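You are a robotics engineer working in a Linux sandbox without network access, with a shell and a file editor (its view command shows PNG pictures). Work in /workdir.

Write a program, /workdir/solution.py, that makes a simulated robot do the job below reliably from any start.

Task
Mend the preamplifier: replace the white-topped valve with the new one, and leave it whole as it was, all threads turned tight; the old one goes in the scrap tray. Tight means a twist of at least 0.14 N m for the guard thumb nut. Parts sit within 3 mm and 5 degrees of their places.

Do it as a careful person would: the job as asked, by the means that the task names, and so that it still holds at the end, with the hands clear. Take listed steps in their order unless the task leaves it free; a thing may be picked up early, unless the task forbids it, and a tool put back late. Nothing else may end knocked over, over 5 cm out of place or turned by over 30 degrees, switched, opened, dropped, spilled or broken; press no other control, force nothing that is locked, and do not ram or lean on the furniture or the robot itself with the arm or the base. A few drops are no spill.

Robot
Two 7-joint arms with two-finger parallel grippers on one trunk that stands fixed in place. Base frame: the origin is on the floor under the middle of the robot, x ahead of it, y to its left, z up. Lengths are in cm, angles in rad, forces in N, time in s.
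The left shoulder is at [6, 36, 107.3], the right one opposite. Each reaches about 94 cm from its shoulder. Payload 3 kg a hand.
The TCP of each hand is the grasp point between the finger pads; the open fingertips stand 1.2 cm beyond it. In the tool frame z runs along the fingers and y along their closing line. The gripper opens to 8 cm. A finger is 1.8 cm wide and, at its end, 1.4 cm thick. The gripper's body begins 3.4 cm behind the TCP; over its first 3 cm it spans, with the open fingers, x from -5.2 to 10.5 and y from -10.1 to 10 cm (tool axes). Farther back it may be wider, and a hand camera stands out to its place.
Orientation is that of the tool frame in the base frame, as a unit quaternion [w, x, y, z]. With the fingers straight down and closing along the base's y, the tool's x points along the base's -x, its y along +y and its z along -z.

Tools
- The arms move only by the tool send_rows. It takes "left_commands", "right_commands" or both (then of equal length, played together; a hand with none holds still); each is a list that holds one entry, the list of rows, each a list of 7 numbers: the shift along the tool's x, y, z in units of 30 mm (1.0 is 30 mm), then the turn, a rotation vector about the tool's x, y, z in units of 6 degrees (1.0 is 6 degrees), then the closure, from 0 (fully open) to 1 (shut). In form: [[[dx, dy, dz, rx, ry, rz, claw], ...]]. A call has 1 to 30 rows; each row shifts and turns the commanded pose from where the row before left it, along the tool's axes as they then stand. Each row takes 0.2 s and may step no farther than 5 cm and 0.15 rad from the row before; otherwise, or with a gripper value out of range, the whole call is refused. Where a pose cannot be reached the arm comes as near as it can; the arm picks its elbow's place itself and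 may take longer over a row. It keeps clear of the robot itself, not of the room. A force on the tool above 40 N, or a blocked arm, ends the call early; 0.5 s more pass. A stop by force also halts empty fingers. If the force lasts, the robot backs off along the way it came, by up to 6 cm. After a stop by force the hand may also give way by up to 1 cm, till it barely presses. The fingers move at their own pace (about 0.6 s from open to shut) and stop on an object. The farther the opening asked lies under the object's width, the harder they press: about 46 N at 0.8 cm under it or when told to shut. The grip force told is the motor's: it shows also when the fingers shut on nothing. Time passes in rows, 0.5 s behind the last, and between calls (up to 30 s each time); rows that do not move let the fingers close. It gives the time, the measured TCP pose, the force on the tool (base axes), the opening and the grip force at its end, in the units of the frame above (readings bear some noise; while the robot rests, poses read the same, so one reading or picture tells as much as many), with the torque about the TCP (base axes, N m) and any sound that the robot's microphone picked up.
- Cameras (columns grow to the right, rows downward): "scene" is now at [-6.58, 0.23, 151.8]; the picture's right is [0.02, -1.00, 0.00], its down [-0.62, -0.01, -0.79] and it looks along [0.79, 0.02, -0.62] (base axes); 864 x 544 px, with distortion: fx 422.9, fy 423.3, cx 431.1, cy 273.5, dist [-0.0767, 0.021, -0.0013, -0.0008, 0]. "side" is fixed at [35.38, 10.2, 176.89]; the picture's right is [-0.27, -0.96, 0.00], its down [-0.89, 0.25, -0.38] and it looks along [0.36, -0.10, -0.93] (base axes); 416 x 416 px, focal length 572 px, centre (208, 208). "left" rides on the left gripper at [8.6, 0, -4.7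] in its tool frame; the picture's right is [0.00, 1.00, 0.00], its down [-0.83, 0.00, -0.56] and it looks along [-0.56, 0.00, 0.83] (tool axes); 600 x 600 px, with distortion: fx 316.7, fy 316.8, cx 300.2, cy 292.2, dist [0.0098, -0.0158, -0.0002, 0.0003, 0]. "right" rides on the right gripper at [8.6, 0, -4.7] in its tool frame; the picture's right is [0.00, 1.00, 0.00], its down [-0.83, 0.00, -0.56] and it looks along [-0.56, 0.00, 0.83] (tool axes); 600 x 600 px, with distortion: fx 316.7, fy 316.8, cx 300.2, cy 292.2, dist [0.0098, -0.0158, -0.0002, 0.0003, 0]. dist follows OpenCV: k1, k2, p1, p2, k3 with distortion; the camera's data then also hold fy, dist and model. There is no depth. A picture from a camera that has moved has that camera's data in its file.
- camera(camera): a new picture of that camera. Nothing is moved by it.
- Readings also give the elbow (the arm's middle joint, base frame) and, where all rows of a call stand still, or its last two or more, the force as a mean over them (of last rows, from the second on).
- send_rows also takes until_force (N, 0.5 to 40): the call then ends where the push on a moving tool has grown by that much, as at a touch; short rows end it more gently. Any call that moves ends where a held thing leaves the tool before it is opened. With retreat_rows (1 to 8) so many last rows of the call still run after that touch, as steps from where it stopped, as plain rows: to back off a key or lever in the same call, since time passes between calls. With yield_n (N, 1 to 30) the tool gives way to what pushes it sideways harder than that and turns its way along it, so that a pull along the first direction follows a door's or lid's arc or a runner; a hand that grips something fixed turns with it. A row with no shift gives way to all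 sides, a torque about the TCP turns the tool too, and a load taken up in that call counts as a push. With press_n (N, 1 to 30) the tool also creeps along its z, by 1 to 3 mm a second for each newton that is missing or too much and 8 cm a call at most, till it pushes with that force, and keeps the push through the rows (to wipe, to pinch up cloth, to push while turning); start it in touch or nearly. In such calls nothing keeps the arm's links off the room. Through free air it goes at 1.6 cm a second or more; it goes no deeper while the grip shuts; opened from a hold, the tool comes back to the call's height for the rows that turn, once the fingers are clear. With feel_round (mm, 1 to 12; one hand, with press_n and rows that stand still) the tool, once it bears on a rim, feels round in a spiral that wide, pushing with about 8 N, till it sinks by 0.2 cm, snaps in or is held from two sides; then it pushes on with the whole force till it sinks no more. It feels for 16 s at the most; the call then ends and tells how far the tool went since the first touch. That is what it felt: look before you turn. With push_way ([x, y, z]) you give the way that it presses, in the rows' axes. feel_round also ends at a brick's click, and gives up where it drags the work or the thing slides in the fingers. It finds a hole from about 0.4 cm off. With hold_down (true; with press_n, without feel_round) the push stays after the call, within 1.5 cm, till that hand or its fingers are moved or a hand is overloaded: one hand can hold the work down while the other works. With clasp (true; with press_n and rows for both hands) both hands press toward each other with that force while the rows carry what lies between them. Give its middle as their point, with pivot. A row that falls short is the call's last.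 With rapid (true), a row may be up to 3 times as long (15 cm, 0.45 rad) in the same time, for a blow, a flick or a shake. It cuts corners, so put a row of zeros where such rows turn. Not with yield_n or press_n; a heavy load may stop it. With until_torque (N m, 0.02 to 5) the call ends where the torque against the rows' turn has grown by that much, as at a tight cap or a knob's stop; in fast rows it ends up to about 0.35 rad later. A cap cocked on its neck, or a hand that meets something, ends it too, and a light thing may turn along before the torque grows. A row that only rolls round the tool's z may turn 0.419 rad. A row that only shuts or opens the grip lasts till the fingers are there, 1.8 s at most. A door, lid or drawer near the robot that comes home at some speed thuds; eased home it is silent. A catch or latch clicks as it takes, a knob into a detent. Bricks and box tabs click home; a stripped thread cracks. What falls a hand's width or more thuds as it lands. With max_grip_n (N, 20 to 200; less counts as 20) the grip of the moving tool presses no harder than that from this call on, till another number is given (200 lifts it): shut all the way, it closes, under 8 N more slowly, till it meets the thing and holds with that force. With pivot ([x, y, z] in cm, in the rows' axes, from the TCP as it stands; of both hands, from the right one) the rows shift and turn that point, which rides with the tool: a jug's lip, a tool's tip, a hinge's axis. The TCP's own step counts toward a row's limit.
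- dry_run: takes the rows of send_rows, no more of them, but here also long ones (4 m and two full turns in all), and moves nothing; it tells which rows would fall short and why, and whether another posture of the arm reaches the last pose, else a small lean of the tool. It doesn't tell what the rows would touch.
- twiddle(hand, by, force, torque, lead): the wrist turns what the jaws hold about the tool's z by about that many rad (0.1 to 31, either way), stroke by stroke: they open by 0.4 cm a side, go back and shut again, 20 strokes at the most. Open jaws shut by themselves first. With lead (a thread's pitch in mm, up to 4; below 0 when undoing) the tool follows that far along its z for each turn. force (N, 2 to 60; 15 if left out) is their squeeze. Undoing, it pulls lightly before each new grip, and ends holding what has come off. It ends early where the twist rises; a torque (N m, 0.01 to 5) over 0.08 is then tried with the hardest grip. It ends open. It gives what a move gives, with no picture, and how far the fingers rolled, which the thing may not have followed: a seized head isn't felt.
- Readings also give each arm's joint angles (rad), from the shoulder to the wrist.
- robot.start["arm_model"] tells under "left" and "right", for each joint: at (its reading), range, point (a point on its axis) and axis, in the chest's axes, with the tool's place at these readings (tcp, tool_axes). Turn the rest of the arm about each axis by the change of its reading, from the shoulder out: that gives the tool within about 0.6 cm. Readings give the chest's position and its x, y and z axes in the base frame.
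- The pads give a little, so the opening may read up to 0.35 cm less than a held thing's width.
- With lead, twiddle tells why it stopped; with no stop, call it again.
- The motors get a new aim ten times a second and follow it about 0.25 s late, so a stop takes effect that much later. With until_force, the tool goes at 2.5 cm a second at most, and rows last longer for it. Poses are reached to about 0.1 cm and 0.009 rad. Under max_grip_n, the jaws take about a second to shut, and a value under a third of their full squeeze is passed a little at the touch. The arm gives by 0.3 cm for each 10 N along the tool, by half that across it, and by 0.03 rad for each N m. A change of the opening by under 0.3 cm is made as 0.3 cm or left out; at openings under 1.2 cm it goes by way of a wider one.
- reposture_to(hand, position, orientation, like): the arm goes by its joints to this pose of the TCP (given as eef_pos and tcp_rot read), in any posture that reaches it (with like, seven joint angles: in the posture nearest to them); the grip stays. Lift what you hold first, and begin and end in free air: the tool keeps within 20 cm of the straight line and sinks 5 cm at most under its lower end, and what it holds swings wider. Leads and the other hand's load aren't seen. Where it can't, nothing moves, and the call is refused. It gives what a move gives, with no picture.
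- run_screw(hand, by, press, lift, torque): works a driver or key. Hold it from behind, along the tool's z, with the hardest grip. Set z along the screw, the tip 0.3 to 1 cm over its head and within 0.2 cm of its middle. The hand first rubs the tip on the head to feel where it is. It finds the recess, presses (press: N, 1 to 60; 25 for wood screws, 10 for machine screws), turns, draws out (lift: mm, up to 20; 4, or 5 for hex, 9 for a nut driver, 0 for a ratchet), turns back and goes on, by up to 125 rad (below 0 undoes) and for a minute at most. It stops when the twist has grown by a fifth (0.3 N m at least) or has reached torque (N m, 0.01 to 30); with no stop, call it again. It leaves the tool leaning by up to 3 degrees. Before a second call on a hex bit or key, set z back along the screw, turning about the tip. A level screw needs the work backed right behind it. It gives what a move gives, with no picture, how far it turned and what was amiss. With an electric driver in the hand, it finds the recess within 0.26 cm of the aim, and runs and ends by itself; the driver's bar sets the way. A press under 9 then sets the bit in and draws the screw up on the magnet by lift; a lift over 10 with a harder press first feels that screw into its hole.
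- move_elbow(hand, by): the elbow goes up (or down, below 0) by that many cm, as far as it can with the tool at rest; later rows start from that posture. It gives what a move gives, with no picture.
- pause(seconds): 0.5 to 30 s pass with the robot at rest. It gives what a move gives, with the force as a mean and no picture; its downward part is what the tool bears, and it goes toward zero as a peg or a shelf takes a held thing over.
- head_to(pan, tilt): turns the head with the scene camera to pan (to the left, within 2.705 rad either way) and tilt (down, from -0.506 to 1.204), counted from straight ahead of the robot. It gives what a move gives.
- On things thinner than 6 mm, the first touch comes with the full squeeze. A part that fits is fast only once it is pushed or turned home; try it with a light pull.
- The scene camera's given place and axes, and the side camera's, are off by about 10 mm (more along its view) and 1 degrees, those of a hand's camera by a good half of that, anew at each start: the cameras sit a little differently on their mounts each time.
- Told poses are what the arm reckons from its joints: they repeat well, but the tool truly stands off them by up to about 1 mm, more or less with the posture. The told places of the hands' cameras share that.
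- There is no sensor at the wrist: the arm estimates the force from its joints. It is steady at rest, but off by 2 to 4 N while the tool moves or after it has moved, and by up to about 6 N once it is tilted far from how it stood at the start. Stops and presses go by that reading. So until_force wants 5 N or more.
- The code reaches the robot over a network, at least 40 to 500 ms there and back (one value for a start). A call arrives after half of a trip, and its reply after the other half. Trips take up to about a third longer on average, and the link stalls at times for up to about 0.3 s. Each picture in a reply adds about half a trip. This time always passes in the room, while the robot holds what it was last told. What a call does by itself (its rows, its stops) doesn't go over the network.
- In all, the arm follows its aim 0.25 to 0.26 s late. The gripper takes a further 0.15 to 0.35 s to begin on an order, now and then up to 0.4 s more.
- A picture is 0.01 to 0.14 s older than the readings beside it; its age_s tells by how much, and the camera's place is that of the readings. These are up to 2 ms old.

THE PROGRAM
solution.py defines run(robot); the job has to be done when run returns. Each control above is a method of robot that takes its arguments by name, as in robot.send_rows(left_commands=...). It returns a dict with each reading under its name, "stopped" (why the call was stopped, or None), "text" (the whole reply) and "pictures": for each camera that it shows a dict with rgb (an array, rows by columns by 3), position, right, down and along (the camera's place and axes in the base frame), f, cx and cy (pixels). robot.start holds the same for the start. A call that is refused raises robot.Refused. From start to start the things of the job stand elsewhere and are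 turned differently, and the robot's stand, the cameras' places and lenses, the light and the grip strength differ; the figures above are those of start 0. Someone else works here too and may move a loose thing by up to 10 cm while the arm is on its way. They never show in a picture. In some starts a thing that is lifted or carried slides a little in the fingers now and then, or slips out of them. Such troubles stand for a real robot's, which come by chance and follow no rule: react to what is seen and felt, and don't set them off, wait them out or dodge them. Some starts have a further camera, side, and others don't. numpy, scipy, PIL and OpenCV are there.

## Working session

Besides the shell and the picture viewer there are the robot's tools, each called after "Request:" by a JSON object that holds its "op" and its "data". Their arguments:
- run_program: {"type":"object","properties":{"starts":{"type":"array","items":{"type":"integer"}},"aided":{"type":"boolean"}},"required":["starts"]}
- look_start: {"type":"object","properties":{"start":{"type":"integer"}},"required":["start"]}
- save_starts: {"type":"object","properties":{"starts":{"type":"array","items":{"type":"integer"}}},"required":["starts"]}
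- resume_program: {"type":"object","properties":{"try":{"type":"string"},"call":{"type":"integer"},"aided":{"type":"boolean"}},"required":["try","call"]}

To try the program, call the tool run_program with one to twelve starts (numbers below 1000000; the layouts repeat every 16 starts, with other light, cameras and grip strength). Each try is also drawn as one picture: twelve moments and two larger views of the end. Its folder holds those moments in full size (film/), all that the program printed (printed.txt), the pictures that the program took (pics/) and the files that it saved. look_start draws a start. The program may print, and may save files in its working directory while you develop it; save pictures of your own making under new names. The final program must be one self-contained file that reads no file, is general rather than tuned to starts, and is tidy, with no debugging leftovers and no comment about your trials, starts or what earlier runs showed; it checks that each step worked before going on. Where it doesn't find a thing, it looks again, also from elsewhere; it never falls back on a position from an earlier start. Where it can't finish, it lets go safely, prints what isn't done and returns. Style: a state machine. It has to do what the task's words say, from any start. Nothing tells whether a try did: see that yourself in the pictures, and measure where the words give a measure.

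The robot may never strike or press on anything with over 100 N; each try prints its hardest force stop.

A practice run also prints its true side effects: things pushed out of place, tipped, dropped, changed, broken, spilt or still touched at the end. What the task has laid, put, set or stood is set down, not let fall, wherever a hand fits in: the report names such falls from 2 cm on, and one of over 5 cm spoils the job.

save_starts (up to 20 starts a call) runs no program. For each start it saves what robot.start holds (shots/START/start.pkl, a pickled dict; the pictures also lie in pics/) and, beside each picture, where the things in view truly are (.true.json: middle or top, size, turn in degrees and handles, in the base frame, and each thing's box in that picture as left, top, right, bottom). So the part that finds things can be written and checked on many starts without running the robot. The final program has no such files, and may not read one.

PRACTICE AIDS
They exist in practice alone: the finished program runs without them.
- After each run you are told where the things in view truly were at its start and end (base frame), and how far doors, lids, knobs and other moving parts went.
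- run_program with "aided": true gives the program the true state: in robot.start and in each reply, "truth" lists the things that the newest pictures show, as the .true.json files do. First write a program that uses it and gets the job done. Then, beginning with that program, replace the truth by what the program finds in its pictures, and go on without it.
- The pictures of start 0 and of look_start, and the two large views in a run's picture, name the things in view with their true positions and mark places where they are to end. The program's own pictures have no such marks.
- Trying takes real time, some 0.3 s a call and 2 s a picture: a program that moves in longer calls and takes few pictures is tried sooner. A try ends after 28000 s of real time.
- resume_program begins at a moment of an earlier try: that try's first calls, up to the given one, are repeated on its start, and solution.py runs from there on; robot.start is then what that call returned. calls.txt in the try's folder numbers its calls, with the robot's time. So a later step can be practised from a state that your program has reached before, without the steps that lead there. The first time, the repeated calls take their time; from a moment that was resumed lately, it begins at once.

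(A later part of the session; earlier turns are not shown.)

```bash
cd /workdir && cat src/60_job.py
```

```text
# ---------------------------------------------------------------- the job


def crosswise(z, pitch, roll=0.0, short=0.2, flip=0, cost=0.0, slack=0.8):
    """A grip from above across a lying valve, z along it.

    The hand leans to the pins by `pitch`; unless it is flipped round, its camera is on the dome's side.
    """
    T = frame((0, 0, z), EZ, -EY, EX) @ turn(EX, roll) @ turn(EY, pitch) @ turn(EZ, flip) @ shift(z=-short)
    return Grip(T, 2.75, cost, slack)


def astride(z, gap, pitch, roll, spin, cost=0.0):
    """The parted fingertips set on a lying valve: one on either side of its top or, spun round, both along it."""
    over = np.sqrt((1.53 if z < 3.4 else 1.39) ** 2 - (gap / 2 * np.cos(np.radians(spin))) ** 2)
    T = crosswise(z, 0, roll, short=over).pose @ turn(EY, pitch) @ shift(0.9 * np.sign(pitch), 0, -1.2) @ turn(EZ, spin)
    return Grip(T, gap, cost + abs(roll) / 15 + abs(pitch) / 60 + 2.2 - gap, 0.0)


def bearings_on(kind, points):
    """Ways to bear on points on top of a part as it rests: with both fingertips, or with one of the open hand."""
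    ways = itertools.product(points, range(0, 360, 15), (-20, 0, 20, 40), ((0.4, 0), (7.8, -4.65), (7.8, 4.65)))
    return [Grip(inv(kind.rest) @ pose(point) @ turn(EZ, yaw) @ turn(EY, lean) @ DOWN
                 @ shift(0.9 * np.sign(lean), aside, -1.2),
                 gap, abs(lean) / 60 + np.linalg.norm(point[:2]) / 10 + abs(aside) / 15, 0.0)
            for point, yaw, lean, (gap, aside) in ways]


def upending(z, width, spin, lie, taking, putting):
    """A grip across a round part that has toppled by `lie` degrees. The hand takes it at one lean and sets it down at
    another, which turns it by about a quarter; it settles by itself for what is left of that."""
    T = shift(z=z) @ turn(EZ, spin) @ turn(EY, taking - lie) @ DOWN @ shift(0.2, 0, -0.66)
    return Grip(T, width, rest=turn(EY, lie + putting - taking) @ turn(EZ, -spin) @ shift(z=-z))


NUT_GRIPS = from_above(1.6, 2.05)
PLATE_GRIPS = from_above(1.35, 4.36, (90, 270))
SHIELD_GRIPS = from_above(6.2, 3.85) + from_above(7.5, 3.85, cost=0.6) + from_above(8.3, 3.85, cost=1.5)
VALVE_GRIPS = from_above(6.1, 2.75, range(0, 360, 10))
VALVE_BY_TOP = from_above(6.1, 2.75, [180])[0]
VALVE_BY_BASE = Grip(frame((-0.5, 0, 2.4), -EZ, EY, EX), 3.08, 1.0)
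VALVE_CROSSWISE = [crosswise(z, pitch, flip=flip, cost=cost + 0.1 * abs(z - 5.9) + 0.3 * (slack < 1), slack=slack)
                   for z in (5.3, 5.9, 6.7) for slack in (1.8, 0.8)
                   for pitch, flip, cost in ((-12, 0, 0.0), (0, 0, 0.1), (-46, 180, 0.4))]
PINCHES = [Pinch(VALVE, 2.9, (-2.4, 0, 1.65), (2.8, 0, 1.43), (0, 180), roll=20),
           Pinch(NUT, 2.05, (0, 0, 1.0), (0, 0, 1.0), range(0, 360, 3), roll=15),
           Pinch(UPTURNED_NUT, 2.05, (0, 0, 0.6), (0, 0, 0.6), range(0, 360, 3), roll=15),
           Pinch(LYING_NUT, 2.05, (0.1, 0, 1.05), (0.1, 0, 1.05), (0, 180), roll=20, skew=18),
           Pinch(LYING_NUT, 1.5, (-0.1, 0, 1.05), (-0.1, 0, 1.05), (90, 270), roll=12, skew=12),
           Pinch(PLATE, 4.36, (0, -5, 0.6), (0, 5, 0.6), (90, 270)),
           Pinch(SHIELD, 3.85, (0, 0, 3), (0, 0, 7.5), range(0, 360, 3)),
           Pinch(LYING_SHIELD, 3.85, (-3.2, 0, 1.92), (3.2, 0, 1.92), (0, 180), roll=20)]
BEARINGS = {VALVE: [astride(z, gap, *angles, max(0, 2.8 - z)) for z in (1.9, 2.3, 2.8, 4.4, 6.2) for gap in (1.4, 2.2)
                    for angles in itertools.product(range(-42, 49, 6), range(-18, 19, 6), (0, 180))]
            + [astride(5.2, 1.4, 0, roll, spin, 2.0) for roll in (-22, -11, 0, 11, 22) for spin in (90, 270)],
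            NUT: bearings_on(NUT, [(0, 0, 1.51)]), UPTURNED_NUT: bearings_on(UPTURNED_NUT, [(0, 0, 1.51)]),
            LYING_NUT: bearings_on(LYING_NUT, [(0.1, 0, 2.1)]),
            PLATE: bearings_on(PLATE, lattice([0], (-2.5, 2.5, -5, 5), [0.98])),
            LYING_SHIELD: bearings_on(LYING_SHIELD, lattice((0, -2.5, 2.5), [0], [3.84]))}
UPENDING = {LYING_NUT: [upending(0.95, 2.05, 0, 90, 52, -20), upending(0.95, 2.05, 180, -90, -20, 52)],
            UPTURNED_NUT: [upending(0.5, 2.05, spin, 180, *leans)
                           for spin in range(0, 360, 30) for leans in ((52, -20), (-20, 52))],
            LYING_SHIELD: [upending(7, 3.85, 0, 90, 46, -44), upending(7, 3.85, 180, -90, -20, 70)]}

ON_STUD = Socket(0.6)
OVER_STUDS = Socket(2.1, (0, 0.7, -0.7, 1.4, -1.4))
OVER_VALVE = Socket(8.4)
INTO_SOCKET = Socket(1.4, (0, 14, -14))
INTO_HOLDER = Socket(1.4)
THREAD, PITCH_MM = 0.5, 0.8
TIGHT = 0.22  # N m: the 0.14 that is asked for, and a margin for the arm's estimate of it
# The hand's yaw, tilt and roll (degrees) and the camera's distance for each view that calibrates a camera.
ROUND_OF_VIEWS = (0, 25, 0, 23), (70, 0, 0, 18), (0, 0, -20, 23), (-70, 0, 0, 18), (-130, 0, 0, 23)


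class State(Enum):
    SURVEY = "find the parts"
    STAND_VALVE = "stand the new valve in the holder"
    UNDO_NUTS = "undo the thumb nuts"
    LIFT_PLATE = "take off the guard plate"
    LIFT_SHIELD = "take off the shield"
    SCRAP_VALVE = "put the old valve in the scrap tray"
    FIT_VALVE = "fit the new valve"
    FIT_SHIELD = "put the shield back"
    FIT_PLATE = "put the guard plate back"
    TIGHTEN_NUTS = "tighten the thumb nuts"
    INSPECT = "check the work"
    DONE = "done"


class Job(Worker):
    """The state machine. Each state's method does what is still missing of its step and names the next state."""

    def __init__(self, robot):
        self.amp, self.tray, self.holder = Part("preamplifier", AMP), Part("scrap tray", TRAY), Part("holder", HOLDER)
        self.new, self.old = Part("new valve", VALVE), Part("old valve", VALVE, self.amp, shift(z=4.6), scrap=True)
        self.shield = Part("shield", SHIELD, self.amp, shift(z=CHASSIS_TOP))
        self.plate = Part("guard plate", PLATE, self.amp, shift(z=13.42))
        self.nuts = [Part("left nut", NUT, self.amp, shift(0, STUD_Y, 14.4)),
                     Part("right nut", NUT, self.amp, shift(0, -STUD_Y, 14.4))]
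        self.fast, self.tries, self.setbacks = set(), Counter(), (Trouble, robot.Refused, ValueError)
        parts = [self.amp, self.tray, self.holder, self.new, self.old, self.shield, self.plate, *self.nuts]
        super().__init__(robot, parts)

    def run(self, state=State.SURVEY):
        steps = {State.SURVEY: self.survey, State.STAND_VALVE: self.stand_valve, State.UNDO_NUTS: self.undo_nuts,
                 State.LIFT_PLATE: self.lift_plate, State.LIFT_SHIELD: self.lift_shield,
                 State.SCRAP_VALVE: self.scrap_valve, State.FIT_VALVE: self.fit_valve,
                 State.FIT_SHIELD: self.fit_shield, State.FIT_PLATE: self.fit_plate,
                 State.TIGHTEN_NUTS: self.tighten_nuts, State.INSPECT: self.inspect}
        trouble = None
        while state is not State.DONE:
            self.tries[state] += 1
            self.room.whim = 0.12 * max(0, self.tries[state] - 3)
            if self.tries[state] > 15:
                break
            try:
                if trouble:
                    self.recover(state, trouble)
                state, trouble = steps[state](), None
            except self.setbacks as error:
                print(f"Trying to {state.value}: {error}")
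                trouble = error
        self.finish(state)

    def seats(self, part):
        """Where a part may come to sit when it falls."""
        if part in (self.old, self.new):
            taken = [valve.parent for valve in (self.old, self.new)]
            seats = Seat(self.holder, IN_HOLDER), Seat(self.amp, self.old.seat)
            return [seat for seat in seats if seat.base not in taken]
        if part is self.shield:
            others = [(shift(y=y) @ part.seat, (0.35, 0.35, 0.1, 0, 0, 0)) for y in (-STUD_Y, STUD_Y)]
        elif part is self.plate:
            others = [(raised(part.seat, 1.4), (0.4, 0.6, 0.6, 7, 7, 5))]
        else:
            others = [(raised(part.seat, THREAD),), (raised(part.seat, 1.1), (0.3, 0.3, 0.1, 8, 8, 0))]
        return [Seat(self.amp, part.seat), *(Seat(self.amp, *other) for other in others)]

    def sits(self, part, within):
        """Whether a part is in its own place on the preamplifier, or at most that far above it."""
        return part.parent is self.amp and np.linalg.norm((part.local - part.seat)[:3, 3]) < within

    def recover(self, state, trouble):
        """Gets the hands free and finds out where things are now."""
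        for arm in self.arms:
            with suppress(Replan):
                self.check_hold(arm)
            if not self.room.load(arm) and arm.claw == 1:
                arm.jaws(max(arm.gap + 1.8, 3.9))
        self.back_out()
        if state is State.SURVEY or isinstance(trouble, Replan) and not any(part.lost for part in self.room.parts):
            return
        self.try_each(self.put_in_seat, self.put_on_bench)
        for valve in self.riders(self.holder) if self.holder.lost and self.room.whim else ():
            self.drop(valve)
        missing = [part for part in self.room.parts if part.lost]
        views = [view for part in missing if part.dropped for view in self.look_below(part, self.seats(part))]
        self.holder.kind = FULL_HOLDER if self.riders(self.holder) else HOLDER
        self.take_stock(self.amp.pose[:3, 3], views)
        for part in missing:
            if part.dropped and part.known:
                part.lost = True
                views = self.look_closely(part.middle)
                if views:
                    self.seek(views, part, 4, 0.38)

    def try_each(self, *steps):
        for arm, step in itertools.product(self.arms, steps):
            with suppress(*self.setbacks):
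                self.back_out()
                step(arm)
        self.back_out()

    def finish(self, state):
        """Sets down whatever is held, clears the hands and tells what is left to do."""
        with suppress(*self.setbacks):
            self.try_each(self.put_in_seat, self.put_on_bench, self.put_on_bench, self.lower_load, self.go_home)
        left = [step.value for step in itertools.dropwhile(lambda step: step is not state, State)][:-1]
        print("Not done: " + "; ".join(left) if left else "The preamplifier is mended.")

    def put_in_seat(self, arm):
        """Stands a valve that is held by its top in the holder or the socket."""
        part = self.room.load(arm)
        upright = part and part.kind is VALVE and self.grips[part].pose[2, 2] < -0.99
        for base, local, _ in self.seats(part) if upright else ():
            goal = self.best_goal(part, all_round(base.pose @ local, 15 if base is self.holder else 360), 4)
            if base.known and goal is not None:
                return self.let_go(part, base, self.feel_in(part, base, inv(base.pose) @ goal, INTO_HOLDER), 5)

    def put_on_bench(self, arm):
        if self.room.load(arm):
            self.set_aside(self.room.load(arm))

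    def lower_load(self, arm):
        part = self.room.load(arm)
        over_bench = part and self.room.inset(part.middle) > 2
        if over_bench and arm.feel(raised(arm.pose, self.room.height - arm.pose[2, 3]), 0.4):
            self.let_go(part, None, None, 6)

    # ------------------------------------------------------------ finding the parts

    def pair(self, arm, T):
        views = []
        for y in (-2.5, 2.5):
            self.travel(arm, T @ shift(y=y))
            views.append(arm.picture())
        return views

    def find_amp(self):
        """Finds the bench and the preamplifier on it, roughly. Gives the arm that saw it and its pictures."""
        for arm, y in zip(self.arms * 2, (18, -12, 42, -40)):
            pair = self.pair(arm, pose((50, y, 120)) @ turn(EY, -15) @ DOWN)
            with suppress(Trouble):
                self.room.chart([pair], pair)
                places = lattice(np.arange(0, 45, 0.5), np.arange(-35, 35, 0.5), [0])
                places += *arm.pose[:2, 3], self.room.height
                T, rating = search(pair, AMP, places, [], self.carried(self.amp))
                if rating > 0.4:
                    self.amp.attach(None, T)
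                    return arm, pair
        raise Trouble("the preamplifier is not in sight")

    def calibrate(self, views, spread):
        """Learns from views all round the preamplifier how their camera sits on the hand, and where that truly is."""
        camera = views[0].camera
        for _ in range(3):
            bodies = [part.body for part in (self.amp, *self.riders(self.amp))]
            move, support = fit(views, bodies, self.amp.pose, (0.6, 0.6, spread, 0, 0, 1.5), camera=camera)
            self.amp.pose = move @ self.amp.pose
            if support > 0.48:
                return
            camera.fix = np.eye(4)
        raise Trouble("the views of the preamplifier do not agree")

    def survey(self):
        for part in self.room.parts:
            part.lost = part.parent is None
        first, pair = self.find_amp()
        pairs, rounds, heights = [pair], [], []
        for arm in (first, self.other(first)):
            aside = min(27, arm.side_room - 17.5 - arm.side * self.amp.pose[1, 3]) * arm.side
            pairs.append(self.pair(arm, pose(self.amp.pose[:3, 3] + (-9, aside, 29)) @ turn(EY, -10) @ DOWN))
            views = [view for pair in pairs for view in pair if view.camera is arm.camera]
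            for yaw, tilt, roll, far in ROUND_OF_VIEWS:
                target = carry(self.amp.pose, (1, 0, 9))
                views.append(self.gaze(arm, target, yaw * arm.side, far, tilt, roll * arm.side))
            rounds.append([view for view in views if view])
            self.calibrate(rounds[-1], 0.6)
            heights.append(self.amp.pose[2, 3])
        self.amp.local[2, 3] = np.mean(heights)
        for views in rounds[::-1]:
            self.calibrate(views, 0)
        views = rounds[0] + rounds[1]
        self.room.chart(pairs, views, np.mean(heights))
        self.take_stock(self.amp.pose[:3, 3], [pair[0] for pair in pairs[1:]] + views[5:9:2])
        self.need(*self.room.parts)
        self.room.chart(pairs, views, np.mean(heights))
        return State.STAND_VALVE

    # ------------------------------------------------------------ the valves

    def pick_up(self, part):
        """Gets a part that lies about into a hand by any grip. One that is hemmed in has to be drawn out first."""
        self.need(part)
        pinches = [pinch for pinch in PINCHES if pinch.kind is part.kind.level]
        for arm in sorted(self.arms, key=lambda arm: np.linalg.norm(arm.shoulder - part.middle)):
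            if part.parent or self.take(part, self.roomiest(arm, part, pinches), arms=[arm], lifts=(3, 0)):
                return
        self.drag(part, [grip for pinch in pinches for grip in pinch.samples], BEARINGS.get(part.kind.level, []))
        raise Replan(f"the {part.name} had to be drawn out")

    def set_aside(self, part):
        self.park(part, [(self.tray.middle, 15), (self.holder.middle, 9)])

    def hand_over(self, valve, grip):
< truncated lines 277-297 >
....pose @ grip.pose @ shift(z=-7), alone=False)
        self.look(giver)
        taker.settle(valve.pose @ grip.pose @ shift(z=-7))
        self.way_out = taker, taker.pose[:3, 3]
        taker.creep(valve.pose @ grip.pose)
        opening = self.grips[valve].opening
        self.close_on(taker, valve, grip)
        giver.jaws(opening)
        self.way_out = giver, carry(giver.pose, (0, 0, -6))
        self.back_out()
        self.look(taker)

    def into_holder(self, goals):
        valve, arm, self.holder.kind = self.new, self.new.parent, HOLDER
        goal = self.best_goal(valve, goals, 4)
        if goal is None:
            self.set_aside(valve)
            raise Replan("the holder can't be reached with that grip")
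        goal = self.feel_in(valve, self.holder, inv(self.holder.pose) @ goal, INTO_HOLDER)
        self.look(arm)
        if valve.pose[2, 3] > goal[2, 3] + 0.9:
            raise Trouble("the new valve stands on the holder, not in it")
        self.let_go(valve, self.holder, goal, 5)
        self.check_standing(arm)

    def check_standing(self, arm):
        if self.measure([self.look(arm)], self.new, 0.2)[1] < 0.35:
            self.drop(self.new)
            raise Trouble("the new valve did not stay in the holder")
        self.holder.kind = FULL_HOLDER

    def lay_handier(self, valve, ways):
        """Picks up an awkwardly lying valve anyhow and lays it down to suit one of the ways (an arm and its grips)."""
        self.pick_up(valve)
        self.park(valve, [(self.holder.middle, 9)],
                  lambda goals: self.suit(valve, goals, ways) - np.abs(goals[:, 1, 2]) / 2)

    def stand_valve(self):
        valve, seats = self.new, all_round(self.holder.pose @ IN_HOLDER)
        if valve.parent in (self.holder, self.amp):
            return State.UNDO_NUTS
        self.need(valve, self.holder)
        placer = self.nearest_arm(self.holder.middle)
        fitting = self.rate(placer, valve, seats, VALVE_CROSSWISE, 4).max(1) > -np.inf
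        ways = [(placer, list(itertools.compress(VALVE_CROSSWISE, fitting))), (self.other(placer), [VALVE_BY_BASE])]
        if valve.parent and not self.holds(valve, (*VALVE_CROSSWISE, VALVE_BY_BASE, VALVE_BY_TOP)):
            self.lay_handier(valve, ways)
        if not any(self.take(valve, grips, seats if arm is placer else (), [arm]) for arm, grips in ways):
            self.lay_handier(valve, ways)
            return State.STAND_VALVE
        if self.has_slid(valve) > 0.7 and self.grips[valve] is not VALVE_BY_TOP:
            self.lay_handier(valve, ways)
            return State.STAND_VALVE
        if self.grips[valve] is VALVE_BY_BASE:
            self.hand_over(valve, VALVE_BY_TOP)
        self.into_holder(all_round(self.holder.pose @ IN_HOLDER))
        return State.UNDO_NUTS

    def scrap_valve(self):
        valve, taker = self.old, self.nearest_arm(self.tray.middle)
        over_tray = (np.abs(carry(inv(self.tray.pose), valve.middle)) < TRAY_INSIDE)[:2].all()
        if valve.parent is self.tray or valve.lost or valve.dropped and over_tray:
            if self.tray_is_filled():
                valve.attach(self.tray)
                self.room.parts[:] = [part for part in self.room.parts if part is not valve]
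                return State.FIT_VALVE
            self.drop(valve)
            self.room.parts[:] = dict.fromkeys([*self.room.parts, valve])
            raise Trouble("the old valve is not in the tray")
        self.need(self.tray)
        ways = [(arm, [VALVE_BY_BASE]) for arm in (taker, self.other(taker))]
        if valve.parent and not self.take(valve, VALVE_GRIPS, arms=[self.other(taker)], lifts=(5, 0)):
            raise Trouble("no grip suits the old valve")
        if not any(self.take(valve, grips, arms=[arm]) for arm, grips in ways):
            self.pick_up(valve)
        if valve.parent is not taker and self.holds(valve, [VALVE_BY_BASE, *VALVE_GRIPS]):
            self.hand_over(valve, VALVE_BY_TOP if self.holds(valve, [VALVE_BY_BASE]) else VALVE_BY_BASE)
        arm, goal = valve.parent, self.place_in_tray(valve)
        if goal is None:
            self.lay_handier(valve, ways)
            return State.SCRAP_VALVE
        local = inv(self.tray.pose) @ goal
        self.travel(arm, raised(goal @ inv(valve.local), 5))
        self.review(arm, self.tray)
        arm.settle(raised(self.tray.pose @ local @ inv(valve.local), 5))
        self.way_out = arm, arm.pose[:3, 3]
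        arm.creep(self.tray.pose @ local @ inv(valve.local))
        self.let_go(valve, self.tray, None, 8)
        self.room.parts.remove(valve)
        return State.SCRAP_VALVE

    def place_in_tray(self, valve):
        """The lowest pose within the tray's walls at which the fingers can open over its rim."""
        low, high = np.array([(-1.3, -0.9, 2.9, -30, -10, -30), (1.3, 0.9, 5.2, 30, 25, 30)])
        squarely = itertools.product([0.3], [0], np.arange(3.0, 5.0, 0.1), [0], (4, 8, 12, -8, -28, -36, -44), (0, 180))
        rows = np.vstack([list(squarely), self.room.dice.uniform(low, high, (2500, 6))])
        yaw, dip, roll = rows.T[3:]
        places = pose(rows[:, :3]) @ turn(EZ, yaw) @ turn(EY, 90 + dip) @ turn(EZ, roll) @ shift(z=-4.1)
        P = places[:, :3, :3] @ VALVE.skin.T + places[:, :3, 3:]
        fingers = carry(inv(valve.local), skin(finger_shapes(self.grips[valve].opening), 9))
        inside = ((np.abs(P[:, :2]).max(2) < TRAY_INSIDE[:2] - 0.35).all(1) & (P[:, 2].min(1) > TRAY_INSIDE[2] + 0.5)
                  & ((places[:, 2, :3] @ fingers.T).min(1) + places[:, 2, 3] > TRAY_RIM + 0.35))
        costs = (np.abs(rows - (0.3, 0, 0, 0, 12, 0)) @ (0.4, 0.3, 2.0, 0.01, 0.03, 0.01))[inside]
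        goals = np.concatenate([self.tray.pose @ turn(EZ, yaw) @ places[inside] for yaw in (0, 180)])
        return self.best_goal(valve, goals, 4, np.tile(costs, 2))

    def tray_is_filled(self):
        """Whether something covers a good part of the tray's red floor."""
        arm = self.nearest_arm(self.tray.middle)
        for yaw in (0, 50 * arm.side):
            view = self.gaze(arm, self.tray.middle, yaw, 20)
            if view:
                self.review(arm, self.tray, view)
                floor = carry(self.tray.pose, lattice(np.linspace(-5, 5, 21), np.linspace(-2.5, 2.5, 11), [2.0]))
                if view.tint("red", floor[view.shows(floor)]).mean() < 0.87:
                    return True
        return False

    def find_stripe(self, arm):
        """Looks round the valve in the holder till two views agree on its stripe, and turns its model's -x to that."""
        valve, yaws, sightings = self.new, [yaw * arm.side for yaw in (0, 75, -75, -135, 130, 35, -40)], []
        for _ in range(12):
            view = yaws and self.gaze(arm, carry(valve.pose, (0, 0, 3)), yaws.pop(0), 17)
            if not view:
                continue
            T, support = self.measure([self.review(arm, self.holder, view)], valve, 0.1)
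            if support > 0.25:
                valve.pose = T
            angle, square = stripe(view, valve.pose, self.room.bodies([valve]))
            if angle is None:
                continue
            angle, yaw = angle + heading(valve.pose[:3, 0]) - 180, heading(-arm.pose[:3, 0])
            agreeing = [(a, s) for a, s, y in sightings if abs(wrap(a - angle)) < 14 and abs(wrap(y - yaw)) > 12]
            if agreeing:
                weights = np.array([(s - 0.4) ** 3 for _, s in [(angle, square), *agreeing]])
                angle += weights @ [0, *(wrap(a - angle) for a, _ in agreeing)] / weights.sum()
                valve.pose = valve.pose @ turn(EZ, angle - heading(valve.pose[:3, 0]))
                return True
            sightings.append((angle, square, yaw))
            yaws[:0] = [angle] if abs(wrap(angle - yaw)) > 20 else [yaw - 22 * np.sign(wrap(yaw - angle) or 1)]
        return False

    def fit_valve(self):
        valve, seat = self.new, self.old.seat
        if valve in self.fast:
            return State.FIT_SHIELD
        if valve.parent is self.amp and not self.take(valve, VALVE_GRIPS):
            raise Trouble("the loose valve can't be reached")
        if valve.parent in self.arms:
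            self.into_holder(all_round(self.holder.pose @ IN_HOLDER))
        if valve.parent is not self.holder:
            return State.STAND_VALVE
        found = self.find_stripe(self.nearest_arm(valve.middle))
        if not (found and self.take(valve, VALVE_GRIPS, [self.amp.pose @ seat])):
            goals = [valve.pose @ turn(EZ, yaw) for yaw in (-135, -90, 90, 135, 180)]
            if not self.take(valve, VALVE_GRIPS, goals):
                raise Trouble("no grip suits the valve in the holder")
            self.into_holder(goals)
            return State.FIT_VALVE
        self.holder.kind = HOLDER
        goal = self.feel_in(valve, self.amp, seat, INTO_SOCKET)
        self.snap_home(valve, (27, 30))
        self.fast.add(valve)
        self.let_go(valve, self.amp, goal, 5)
        return State.FIT_SHIELD

    # ------------------------------------------------------------ the guard

    def is_aside(self, part):
        flat = part.parent is None and part.known and not part.kind.propped
        return flat and part.pose[2, 3] - part.kind.rest[2, 3] < self.room.height + 0.3

    def reach_for_nut(self, nut):
        choice = self.choose(nut, NUT_GRIPS, joint_room=1.5)
        if choice is None:
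            raise Trouble(f"the {nut.name} can't be reached")
        self.reach_for(choice[0], nut, choice[1])
        return choice

    def undo_nuts(self):
        for nut in self.nuts:
            if nut.parent is self.amp:
                arm, grip = self.reach_for_nut(nut)
                replies = (arm.twiddle(by=-12.5, force=20, torque=0.5, lead=-PITCH_MM) for _ in range(6))
                if not any("come off" in reply["text"] for reply in replies):
                    raise Trouble(f"the {nut.name} does not come off")
                nut.pose = arm.pose @ inv(grip.pose)
                self.close_on(arm, nut, grip)
                self.lift(arm, 3)
            self.take_off(nut, NUT_GRIPS, 3)
        return State.LIFT_PLATE

    def take_off(self, part, grips, lift):
        if not self.is_aside(part):
            if part.parent is None:
                self.pick_up(part)
            elif not self.take(part, grips, lifts=(lift, 0)):
                raise Trouble(f"the {part.name} can't be reached")
            self.set_aside(part)

    def lift_plate(self):
        self.take_off(self.plate, PLATE_GRIPS, 4)
        return State.LIFT_SHIELD

    def lift_shield(self):
        self.take_off(self.shield, SHIELD_GRIPS, 11.5)
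        return State.SCRAP_VALVE

    def rearrange(self, part, grips):
        """Lays a part down anew, so that it can be taken by one of the grips; one that has toppled is turned over."""
        if not self.take(part, UPENDING.get(part.kind, []), lifts=(3, 0)):
            self.pick_up(part)
        grips = UPENDING.get(part.kind, grips)
        ways = [(self.nearest_arm(self.amp.middle), grips[::1 + len(grips) // 7])]
        self.park(part, [(self.holder.middle, 6)], lambda goals: self.suit(part, goals, ways))

    def put_back(self, part, grips, seats, socket, joint_room=0.45):
        """Fetches a part and lowers it onto a seat of the first list that can be reached. It stays in the hand."""
        for locals_ in seats if part.kind is part.kinds[0] else ():
            goals = [self.amp.pose @ local for local in locals_]
            if self.take(part, grips, goals, lifts=(4, socket.depth + 2)) and self.holds(part, grips):
                goal = self.best_goal(part, goals, socket.depth + 2, 0.0, joint_room)
                if goal is not None:
                    return self.feel_in(part, self.amp, inv(self.amp.pose) @ goal, socket)
        self.rearrange(part, grips)
        raise Replan(f"the {part.name} had to be laid down anew")

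    def fit_shield(self):
        shield = self.shield
        if shield not in self.fast:
            if shield.parent is self.amp:
                self.take(shield, SHIELD_GRIPS, lifts=(11.5, 0))
            goal = self.put_back(shield, SHIELD_GRIPS, ([shield.seat], all_round(shield.seat, 45)), OVER_VALVE)
            self.snap_home(shield, (18, 27, 30))
            self.fast.add(shield)
            self.let_go(shield, self.amp, goal, 4.5)
        return State.FIT_PLATE

    def fit_plate(self):
        plate = self.plate
        if not self.sits(plate, 0.45):
            goal = self.put_back(plate, PLATE_GRIPS, ([plate.seat], all_round(plate.seat, 180)), OVER_STUDS)
            self.let_go(plate, self.amp, goal, 4)
        return State.TIGHTEN_NUTS

    def proves_tight(self, arm):
        """Turns the nut between the fingers slowly with the hardest grip; a tight one resists almost at once."""
        arm.jaws(0)
        stopped = arm.play(path(arm.pose, arm.pose @ turn(EZ, 22), degrees=0.8)[0], until_torque=TIGHT)
        arm.jaws(NUT_GRIPS[0].opening)
        return bool(stopped) and "torque" in stopped

    def tighten_nuts(self):
        for nut in sorted(self.nuts[::-1], key=lambda nut: (nut.parent not in self.arms, self.tries[nut] // 5)):
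            if nut in self.fast:
                continue
            self.tries[nut] += 1
            if self.sits(nut, THREAD + 0.35):
                arm = self.reach_for_nut(nut)[0]
            else:
                self.put_back(nut, NUT_GRIPS, [all_round(raised(nut.seat, THREAD), 30)], ON_STUD, 1.5)
                arm = nut.parent
                if self.has_slid(nut) > 0.3:
                    hand = nut.pose @ self.grips[nut].pose
                    arm.jaws(self.grips[nut].opening)
                    arm.move(hand)
            nut.attach(self.amp, self.amp.pose @ nut.seat)
            for done in range(6):
                reply = arm.twiddle(by=12.5 if done < 3 else 6, force=35, torque=TIGHT, lead=PITCH_MM)
                if (reply["stopped"] or done > 2) and self.proves_tight(arm):
                    break
            else:
                raise Trouble(f"the {nut.name} does not come tight")
            self.fast.add(nut)
            self.back_out()
        return State.INSPECT

    def inspect(self):
        """Looks at the finished guard from two sides: each of its parts has to sit as low as it did."""
        arm = self.nearest_arm(self.amp.middle)
        views = list(filter(None, [self.gaze(arm, carry(self.amp.pose, (0, 0, 13)), yaw, 17, 20) for yaw in (-25, 25)]))
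        for view in views[-1:]:
            self.review(arm, self.amp, view)
        for part in (self.plate, *self.nuts) if views else ():
            move, support = fit(views, [part.body], part.pose, (0.1, 0.1, 0.3, 0, 0, 0), self.room.bodies([part]))
            if support < 0.3 or move[2, 3] > 0.35:
                self.fast.discard(part)
                print(f"The {part.name} does not look seated.")
                return State.TIGHTEN_NUTS
        return State.DONE


def run(robot):
    Job(robot).run()
```

```bash
cd /workdir && sed -n 290,388p src/50_skills.py; cat dev/x_swing.py dev/x_fallen.py 2>/dev/null; ls dev; cat dev/hooks.py
```

```text
    def look_below(self, part, seats):
        """Looks where a part fell, and first at the seats nearby that may have caught it. Gives the views."""
        off = lambda seat: np.linalg.norm((seat.pose[:3, 3] - part.middle)[:2])
        seats, views = sorted((seat for seat in seats if off(seat) < 10), key=off), []
        if seats:
            views = self.look_closely(carry(seats[0].pose, part.kind.middle))
        if views:
            finds = [(*self.rate_seat(views, part, seat), seat) for seat in seats]
            rating, T, seat = max(finds, key=lambda found: found[0])
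            if rating > 0.55:
                part.attach(seat.base, T)
                return views
        return views + self.look_closely(part.middle)

    def need(self, *parts):
        missing = [part.base.name for part in parts if not part.known]
        if missing:
            raise Trouble(f"not to be found: the {', the '.join(missing)}")

    def drop(self, part):
        """Notes that a part has fallen, to somewhere below where it was."""
        spot, part.kind = part.middle, part.kinds[0]
        rest = part.kind.rest
        part.attach(None, pose((spot - carry(rest, part.kind.middle)) * (1, 1, 0) + self.room.height * EZ) @ rest)
        part.lost = part.dropped = True

    def check_hold(self, arm, view=None):
        """Makes sure that the hand still has its load and, with a view, measures how that sits in the fingers."""
        part = self.room.load(arm)
        if part is None:
            return
        if arm.gap < self.grips[part].width - 0.7:
            self.drop(part)
            raise Replan(f"the {part.name} slipped out of the fingers")
        if view is None:
            return
        pulls, part.pull = [arm.down] + [part.pull] * (between(arm.down, part.pull) > 20), arm.down
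        support, slid = self.slide(arm, part, view, pulls)
        if support < 0.3:
            better, T = self.pivot(arm, part, view, pulls)
            if better > max(support + 0.15, 0.4):
                part.pose, grip = T, self.grips[part]
                rest = (part.kind.rest if grip.rest is None else grip.rest) @ grip.pose @ part.local
                self.grips[part] = Grip(inv(part.local), grip.width, slack=grip.slack, rest=rest, swung=True)
                raise Replan(f"the {part.name} has swung round in the fingers")
        if support > 0.25:
            part.local = pose(slid) @ part.local

    def slide(self, arm, part, view, pulls):
        """How well the view bears out that a load has just slid along the finger pads, and how far it went.

        It goes the way it is pulled now, or was when last seen.
        """
        axes, finds = frame((0, 0, 0), np.cross(EY, arm.down), EY, arm.down), []
        for guess in [np.zeros(3), *(far * pull for pull in pulls for far in (0.7, 1.4, 2.1))]:
            about = arm.pose @ pose(guess) @ axes
            move, support = fit([view], [(part.kind.shapes, arm.pose @ pose(guess) @ part.local)], about,
                                (0.1, 0.1, 0.3, 1.5, 1.5, 1.5), self.room.bodies())
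            slid = (inv(arm.pose @ axes) @ move @ about)[:3, 3]
            finds.append((support - 0.12 * guess.any(), carry(axes, slid * (np.abs(slid) > (0.35, np.inf, 0.22)))))
        return max(finds, key=lambda found: found[0])

    def pivot(self, arm, part, view, pulls):
        """How well the view bears out that a load's heavy end has sunk as it slid, and the load's pose if so."""
        lever, finds = carry(part.local, part.kind.skin.mean(0)) * (1, 0, 1), [(0.0, part.pose)]
        for pull, far, angle in itertools.product([*pulls, EZ], (0.2, 0.7, 1.2), (12, 24, 36, 50, 65)):
            if angle < between(lever, pull):
                about = arm.pose @ pose(far * pull) @ turn(EY, np.copysign(angle, np.cross(lever, pull)[1]))
                move, support = fit([view], [(part.kind.shapes, about @ part.local)], about,
                                    (0.25, 0.1, 0.25, 1.5, 5, 1.5), self.room.bodies())
                finds.append((support - angle / 700, move @ about @ part.local))
        return max(finds, key=lambda found: found[0])

    def holds(self, part, grips):
        """Whether a part is in a hand by one of the grips."""
        return part.parent in self.arms and any(self.grips[part] is grip for grip in grips)

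    def has_slid(self, part):
        """How far a held part is from where it was gripped."""
        return np.linalg.norm((part.local @ self.grips[part].pose)[:3, 3])

    # ------------------------------------------------------------ taking

    def rate(self, arm, part, poses, grips, lift, joint_room=0.45):
        """How easily the arm gets at the part with each grip (rows), were it at each of the poses (columns)."""
        rating = np.full((len(grips), len(poses)), -np.inf)
        for opening in {grip.opening for grip in grips}:
            rows = [k for k, grip in enumerate(grips) if grip.opening == opening]
            hands = np.concatenate([np.array(poses) @ grips[k].approach for k in rows])
            ease = self.room.ease(arm, hands, opening, lift, [part, self.other(arm)], joint_room)
            rating[rows] = ease.reshape(len(rows), -1)
        return rating

    def suit(self, part, poses, ways):
        """How easily a part could be taken in the best of the ways (an arm and its grips) at each of the poses."""
        ratings = [self.rate(arm, part, poses, [grip], 4)[0] - grip.cost for arm, grips in ways for grip in grips]
        return np.max(ratings, 0)

j.grips[j.new] = VALVE_CROSSWISE[0]; j.arms[0].claw = 1.0
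def _stop(): raise Gone
j.undo_nuts = _stop
j.arms[0].claw = 1 - 4.55 / 8
def _stop(): raise Gone
j.undo_nuts = _stop
if j.new.parent is not j.holder: j.new.attach(j.holder, j.holder.pose @ IN_HOLDER)
_first = [1]; _sv = j.stand_valve
def _stand():
    if _first: _first.pop(); j.holder.kind = HOLDER; j.check_standing(j.arms[0])
    return _sv()
j.stand_valve = _stand
arm_old.py
build.sh
cal.pkl
conf.py
dropdata.py
dropsim.py
ds.py
exp.py
geo_fit.py
hooks.py
inject.txt
kin.py
lg.sh
lib0.py
mc.py
mcjudge.py
mclay.py
mcold.py
mcreal.py
mk.py
mont.py
off.py
plan.py
replay.py
resume.txt
slides.py
st
sub.py
swing.py
t_hold.py
things.pkl
v.py
vis.py
x.py
x_drag.py
x_fallen.py
x_swing.py
x_topple.py


# ======== dev hooks: logging against the truth, state dumps for resuming
import os, pickle, time, traceback, glob, json
np.set_printoptions(suppress=True, precision=2, linewidth=200)
_log = open("log.txt", "w", buffering=1)
_J, _N, _CPU = [None], [0], [time.process_time()]
TRUE = {"guard plate": ("guard plate", .49), "shield": ("valve shield", 4.33), "left nut": ("guard thumb nut", .75), "right nut": ("guard thumb nut", .75),
        "new valve": ("valve", 4.1), "old valve": ("white-topped valve", 4.1), "holder": ("valve holder", 1.), "scrap tray": ("scrap tray", 1.2)}
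def log(*a):
    t = _J[0].arms[0].readings["time_s"] if _J[0] else 0
    print(f"[{_N[0]} {t:.0f}s]", *a, file=_log)
def terr(part, T=None, frame_=None):
    if part.name not in TRUE: return ""
    name, z = TRUE[part.name]; T = part.pose if T is None else T; c = carry(T, (0, 0, z))
    ts = [t for t in _J[0].arms[0].readings.get("truth", []) if t["name"] == name and "centre" in t]
    if not ts: return ""
    t = min(ts, key=lambda t: np.linalg.norm(t["centre"] - c)); e = c - t["centre"]
    return f"ERR {e if frame_ is None else e @ frame_[:3, :3]} yaw {heading(T[:3, 0]):.1f}/{t['yaw']} tilt {between(T[:3, 2], EZ):.1f}/{t['tilt']}"
def wrap_(cls, name, after=None, before=None):
    f = getattr(cls, name)
    def g(self, *a, **k):
        if before: before(self, *a, **k)
        r = f(self, *a, **k)
        if after: after(self, r, *a, **k)
        return r
    setattr(cls, name, g)
def _call(self, r, tool, **k):
    _N[0] += 1
    extra = [l[:200] for l in r["text"].split("\n") if l.strip() and not l.startswith(("stops so far", "left_", "right_", "chest", "head", "time_s", "truth", "left joints", "right joints"))]
    if tool == "camera": extra = []
    if tool == "twiddle" or "until_torque" in k: extra.append(f"STOPPED={r['stopped']}")
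    extra = [e.split("; the commanded")[0].replace("the force on the tool changed by as much as was asked", "TOUCH").replace(f" ({self.name} hand)", "") for e in extra]
    if any(w in e for e in extra for w in ("leant", "blocked", "heard", "left the tool")): log("  NOTE", *extra)
    opts = {a: b for a, b in k.items() if not a.endswith("commands") and a not in ("hand", "camera", "position", "orientation", "like")}
    rows = k.get(self.name + "_commands", [[]])[0]
    cpu = time.process_time() - _CPU[0]; _CPU[0] += cpu
    log(f"    {self.name[0]} {tool} {len(rows) or ''} {opts or ''} p={self.pose[:3, 3]} yaw={heading(-self.pose[:3, 0]):.1f} lean={between(self.pose[:3, 2], -EZ):.1f} F={self.reading('ft_force')} Mz={self.reading('moment')[2]:.2f} gap={self.gap} q={self.reading('joint angles')} cpu={cpu:.1f}", *extra)
wrap_(Arm, "call", _call)
def _pre(s, poses, **o): s._pred = s.trace(poses, s.reading("joint angles"))[0] if len(poses) > 7 and not o else None
def _post(s, r, poses, **o):
    if s._pred is not None and not r:
        q = s.reading("joint angles"); e = s.chain.forward(np.array([q, s._pred]))[1][:, 3, 1]
        if np.abs(q - s._pred).max() > 0.25 or abs(e[0] - e[1]) > 2 or s.side * e[0] > s.elbow_room + 1: log(f"  PRED {s.name} dq={q - s._pred} elbow {e} room {s.elbow_room:.0f}")
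wrap_(Arm, "play", _post, _pre)
wrap_(Worker, "measure", lambda s, r, views, part, *a, **k: log(f"  measure {part.name} sup={r[1]:.2f} d={r[0][:3, 3] - part.pose[:3, 3]} at {r[0][:3, 3]} {heading(r[0][:3, 0]):.2f}", terr(part, r[0])))
wrap_(Worker, "confirm", lambda s, r, views, part, *a, **k: r is False and log(f"  NOT CONFIRMED {part.name}"))
wrap_(Worker, "seek", lambda s, r, views, part, *a, **k: log(f"  seek {part.name} {r}", *(([k for k, v in KINDS.items() if v is part.kind][0], part.pose[:3, 3], terr(part)) if r else ())))
wrap_(Worker, "slide", lambda s, r, arm, part, *a: log(f"  {'SLIDE' if r[1].any() else 'hold'} {part.name} sup={r[0]:.2f} move={r[1]} belief", terr(part, None, arm.pose)))
wrap_(Worker, "pivot", lambda s, r, arm, part, *a: log(f"  PIVOT {part.name} sup={r[0]:.2f} {apart(arm.pose, r[1] @ inv(part.local))}", terr(part, r[1], arm.pose)))
wrap_(Worker, "sink", lambda s, r, part, goal, w: log(f"  sink {part.name} {r} off={(part.pose[:3, 3] - goal[:3, 3])} yaw={heading((inv(goal) @ part.pose)[:3, 0]):.2f}"))
wrap_(Worker, "vantage", lambda s, r, arm, part: apart(r, arm.pose)[0] > 0.1 and log(f"  vantage {part.name} {(r[:3, 3] - arm.pose[:3, 3])}"))
wrap_(Room, "wriggle", lambda s, r, arm: log(f"  WRIGGLE {arm.name} {apart(arm.pose, r[-1])}"))
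wrap_(Arm, "press", lambda s, r, force, rows, *a, **o: o and log(f"  felt round {s.readings['text'].split('first touch: ')[-1][:22].split(chr(10))[0]}"))
wrap_(Worker, "choose", lambda s, r, part, *a, **k: log(f"  choose {part.name}", r and (r[0].name, r[1].pose[:3, 3], r[1].pose[:3, 2])))
wrap_(Worker, "let_go", before=lambda s, part, parent, T, lift: log(f"  let go {part.name} {part.pose[:3, 3]}", None if T is None else T[:3, 3]))
wrap_(Job, "calibrate", lambda s, r, views, sp: log(f"  calibrated n={len(views)} amp {s.amp.pose[:3, 3]} {heading(s.amp.pose[:3, 0]):.2f} fix {views[0].camera.fix[:3, 3]} {np.degrees(rotvec(views[0].camera.fix))}", terr(s.shield)))
wrap_(Job, "find_stripe", lambda s, r, arm: log(f"  stripe {r}", terr(s.new)))
wrap_(Job, "recover", before=lambda s, state, trouble: log(f"TROUBLE {state.name}: {trouble}"))
_fit = fit
def fit(views, bodies, about, spread, *a, **k):
    r = _fit(views, bodies, about, spread, *a, **k)
    if _state[0] is State.INSPECT and tuple(spread) == (0.1, 0.1, 0.3, 0, 0, 0): log(f"  inspect sup={r[1]:.2f} move={r[0][:3, 3]}")
    return r
wrap_(Job, "find_amp", lambda s, r: log(f"  found amp {s.amp.pose[:3, 3]}"))
wrap_(Job, "proves_tight", lambda s, r, arm: log(f"  proves_tight {r}"))
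wrap_(Job, "tray_is_filled", lambda s, r: log(f"  tray filled {r}"))
wrap_(Worker, "look_below", lambda s, r, part, seats: log(f"  look_below {part.name} -> {part.parent and part.parent.name}", [(t["centre"], t["yaw"], t["tilt"]) for t in s.arms[0].readings.get("truth", []) if t["name"] == TRUE[part.name][0]]))
_stripe = stripe
def stripe(view, T, others):
    r = _stripe(view, T, others); log(f"  stripe? cam yaw {heading(-view.hand[:3, 0]):.0f}", r[0] and f"{wrap(r[0] + heading(T[:3, 0]) - 180):.1f} facing {r[1]:.2f}"); return r
KINDS = {**{k: v for k, v in globals().items() if isinstance(v, Kind)}, **{f"PROPPED{i}_{n}": k for i, ks in enumerate(PROPPED.values()) for n, k in enumerate(ks)}}
GRIPS_ = lambda: {f"{k}": v for k, v in globals().items() if isinstance(v, Grip)}
def dump(s, state, **more):
    ref = lambda p: None if p is None else p.name
    parts = [s.amp, s.tray, s.holder, s.new, s.old, s.shield, s.plate, *s.nuts]
    d = dict(state=state, parts={p.name: (ref(p.parent), p.local, p.lost, [k for k, v in KINDS.items() if v is p.kind][0], p in s.room.parts, p in s.fast, p.dropped) for p in parts},
             room=(s.room.height, s.room.corners, s.room.wood, s.room.clutter), cams=[(a.camera.fix, a.camera.wood, a.claw) for a in s.arms], model=s.arms[0].readings["arm_model"],
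             grips={p.name: tuple(g) for p, g in s.grips.items()}, call=_N[0])
    if more: d.update(more); d["room"] = (*d["room"][:2], d["room"][2].astype(np.float32), d["room"][3].astype(np.float32))
    pickle.dump(d, open(f"{'view' if more else 'state'}_{_N[0]:04d}.pkl", "wb"))
def _pic(arm, v):
    p = dict(arm.readings["pictures"][arm.name]); p["rgb"] = cv2.imencode(".png", np.ascontiguousarray(p["rgb"]))[1]
    dump(_J[0], "", pic=p, arm=arm.name, readings={k: v for k, v in arm.readings.items() if k != "pictures"})
wrap_(Arm, "picture", _pic)
for st in list(State)[:-1]:
    wrap_(Job, st.name.lower(), before=lambda s, st=st: (log(f"STATE {st.name}"), dump(s, st.name)))
_INJ = @INJECT@; _done = set(); _follow = Arm.follow; _state = [None]; _rng = np.random.default_rng(int(time.time() * 1000) % 2**31)
def follow(s, poses):
    part = _J[0].room.load(s)
    if part and (_state[0], part.name) not in _done and len(poses) > 6:
        _done.add((_state[0], part.name))
        if _rng.random() < _INJ.get(part.name.split()[-1], 0):
            k = int(_rng.integers(1, len(poses) - 3)); _follow(s, poses[:k])
            s.claw = 1 - (s.gap + 1.2) / 8; s.play(poses[k:k + 3]); log(f"INJECT drop {part.name} near {part.middle - _J[0].amp.pose[:3, 3]}"); s.jaws(0)
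            raise Trouble("injected drop")
    _follow(s, poses)
Arm.follow = follow
for st in list(State)[:-1]:
    wrap_(Job, st.name.lower(), before=lambda s, st=st: _state.__setitem__(0, st))
wrap_(Worker, "drag", before=lambda s, part, *a: log(f"  DRAG {part.name} at {part.middle - s.amp.pose[:3, 3]}"))
class Gone(BaseException): pass
def _gone(s, r, part, seats):
    for t in s.arms[0].readings.get("truth", []):
        if t["name"] == TRUE[part.name][0] and t.get("centre", [0, 0, 99])[2] < 70: log("GONE", t["name"], t["centre"]); raise Gone
wrap_(Worker, "look_below", _gone)
wrap_(Worker, "rate_seat", lambda s, r, views, part, seat: log(f"  seat {part.name} {seat.local[:3, 3]} {r[0]:.2f}"))
def restore(robot, d):
    j = Job(robot); parts = {p.name: p for p in j.room.parts}; things = {**parts, **{a.name: a for a in j.arms}, None: None}
    for n, (parent, local, lost, kind, there, tight, *dropped) in d["parts"].items():
        p = parts[n]; p.parent, p.local, p.lost, p.kind = things[parent], local, lost, KINDS[kind]
        if not there: j.room.parts.remove(p)
        if tight: j.fast.add(p)
        p.dropped = any(dropped)
    j.room.height, j.room.corners, j.room.wood, j.room.clutter = d["room"]
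    for arm in j.arms if j.room.corners is not None else (): arm.elbow_room = max(abs(arm.shoulder[1]) + 9, (arm.side * j.room.corners[:, 1]).max() - 9.5)
    for a, c in zip(j.arms, d["cams"]): a.camera.fix, a.camera.wood, a.claw = c
    j.grips = {parts[n]: next((v for v in GRIPS_().values() if np.allclose(v.pose, g[0])), Grip(*g)) for n, g in d["grips"].items()}
    return j
def run(robot):
    try:
        if "arm_model" not in robot.start or robot.start["time_s"] > 1:
            for line in open("/workdir/dev/resume.txt").read().strip().split("\n"):
                run_, call, *code = line.split(" ", 2); folder = glob.glob(f"/workdir/runs/{run_}*")[0]
                when = [float(l.split()[1]) for l in open(folder + "/calls.txt") if l.split()[0] == call][0]
                if abs(when - robot.start["time_s"]) < 0.11: break
            d = pickle.load(open(f"{folder}/state_{int(call):04d}.pkl", "rb"))
            robot.start["arm_model"] = d["model"]; _N[0] = d["call"]
            _J[0] = j = restore(robot, d)
            if code: exec(open("/workdir/dev/" + code[0]).read(), {**globals(), "j": j})
            j.run(State[d["state"]])
        else:
            _J[0] = Job(robot); _J[0].run()
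    except Gone: print("GONE")
    except Exception:
        traceback.print_exc(file=_log); raise
```

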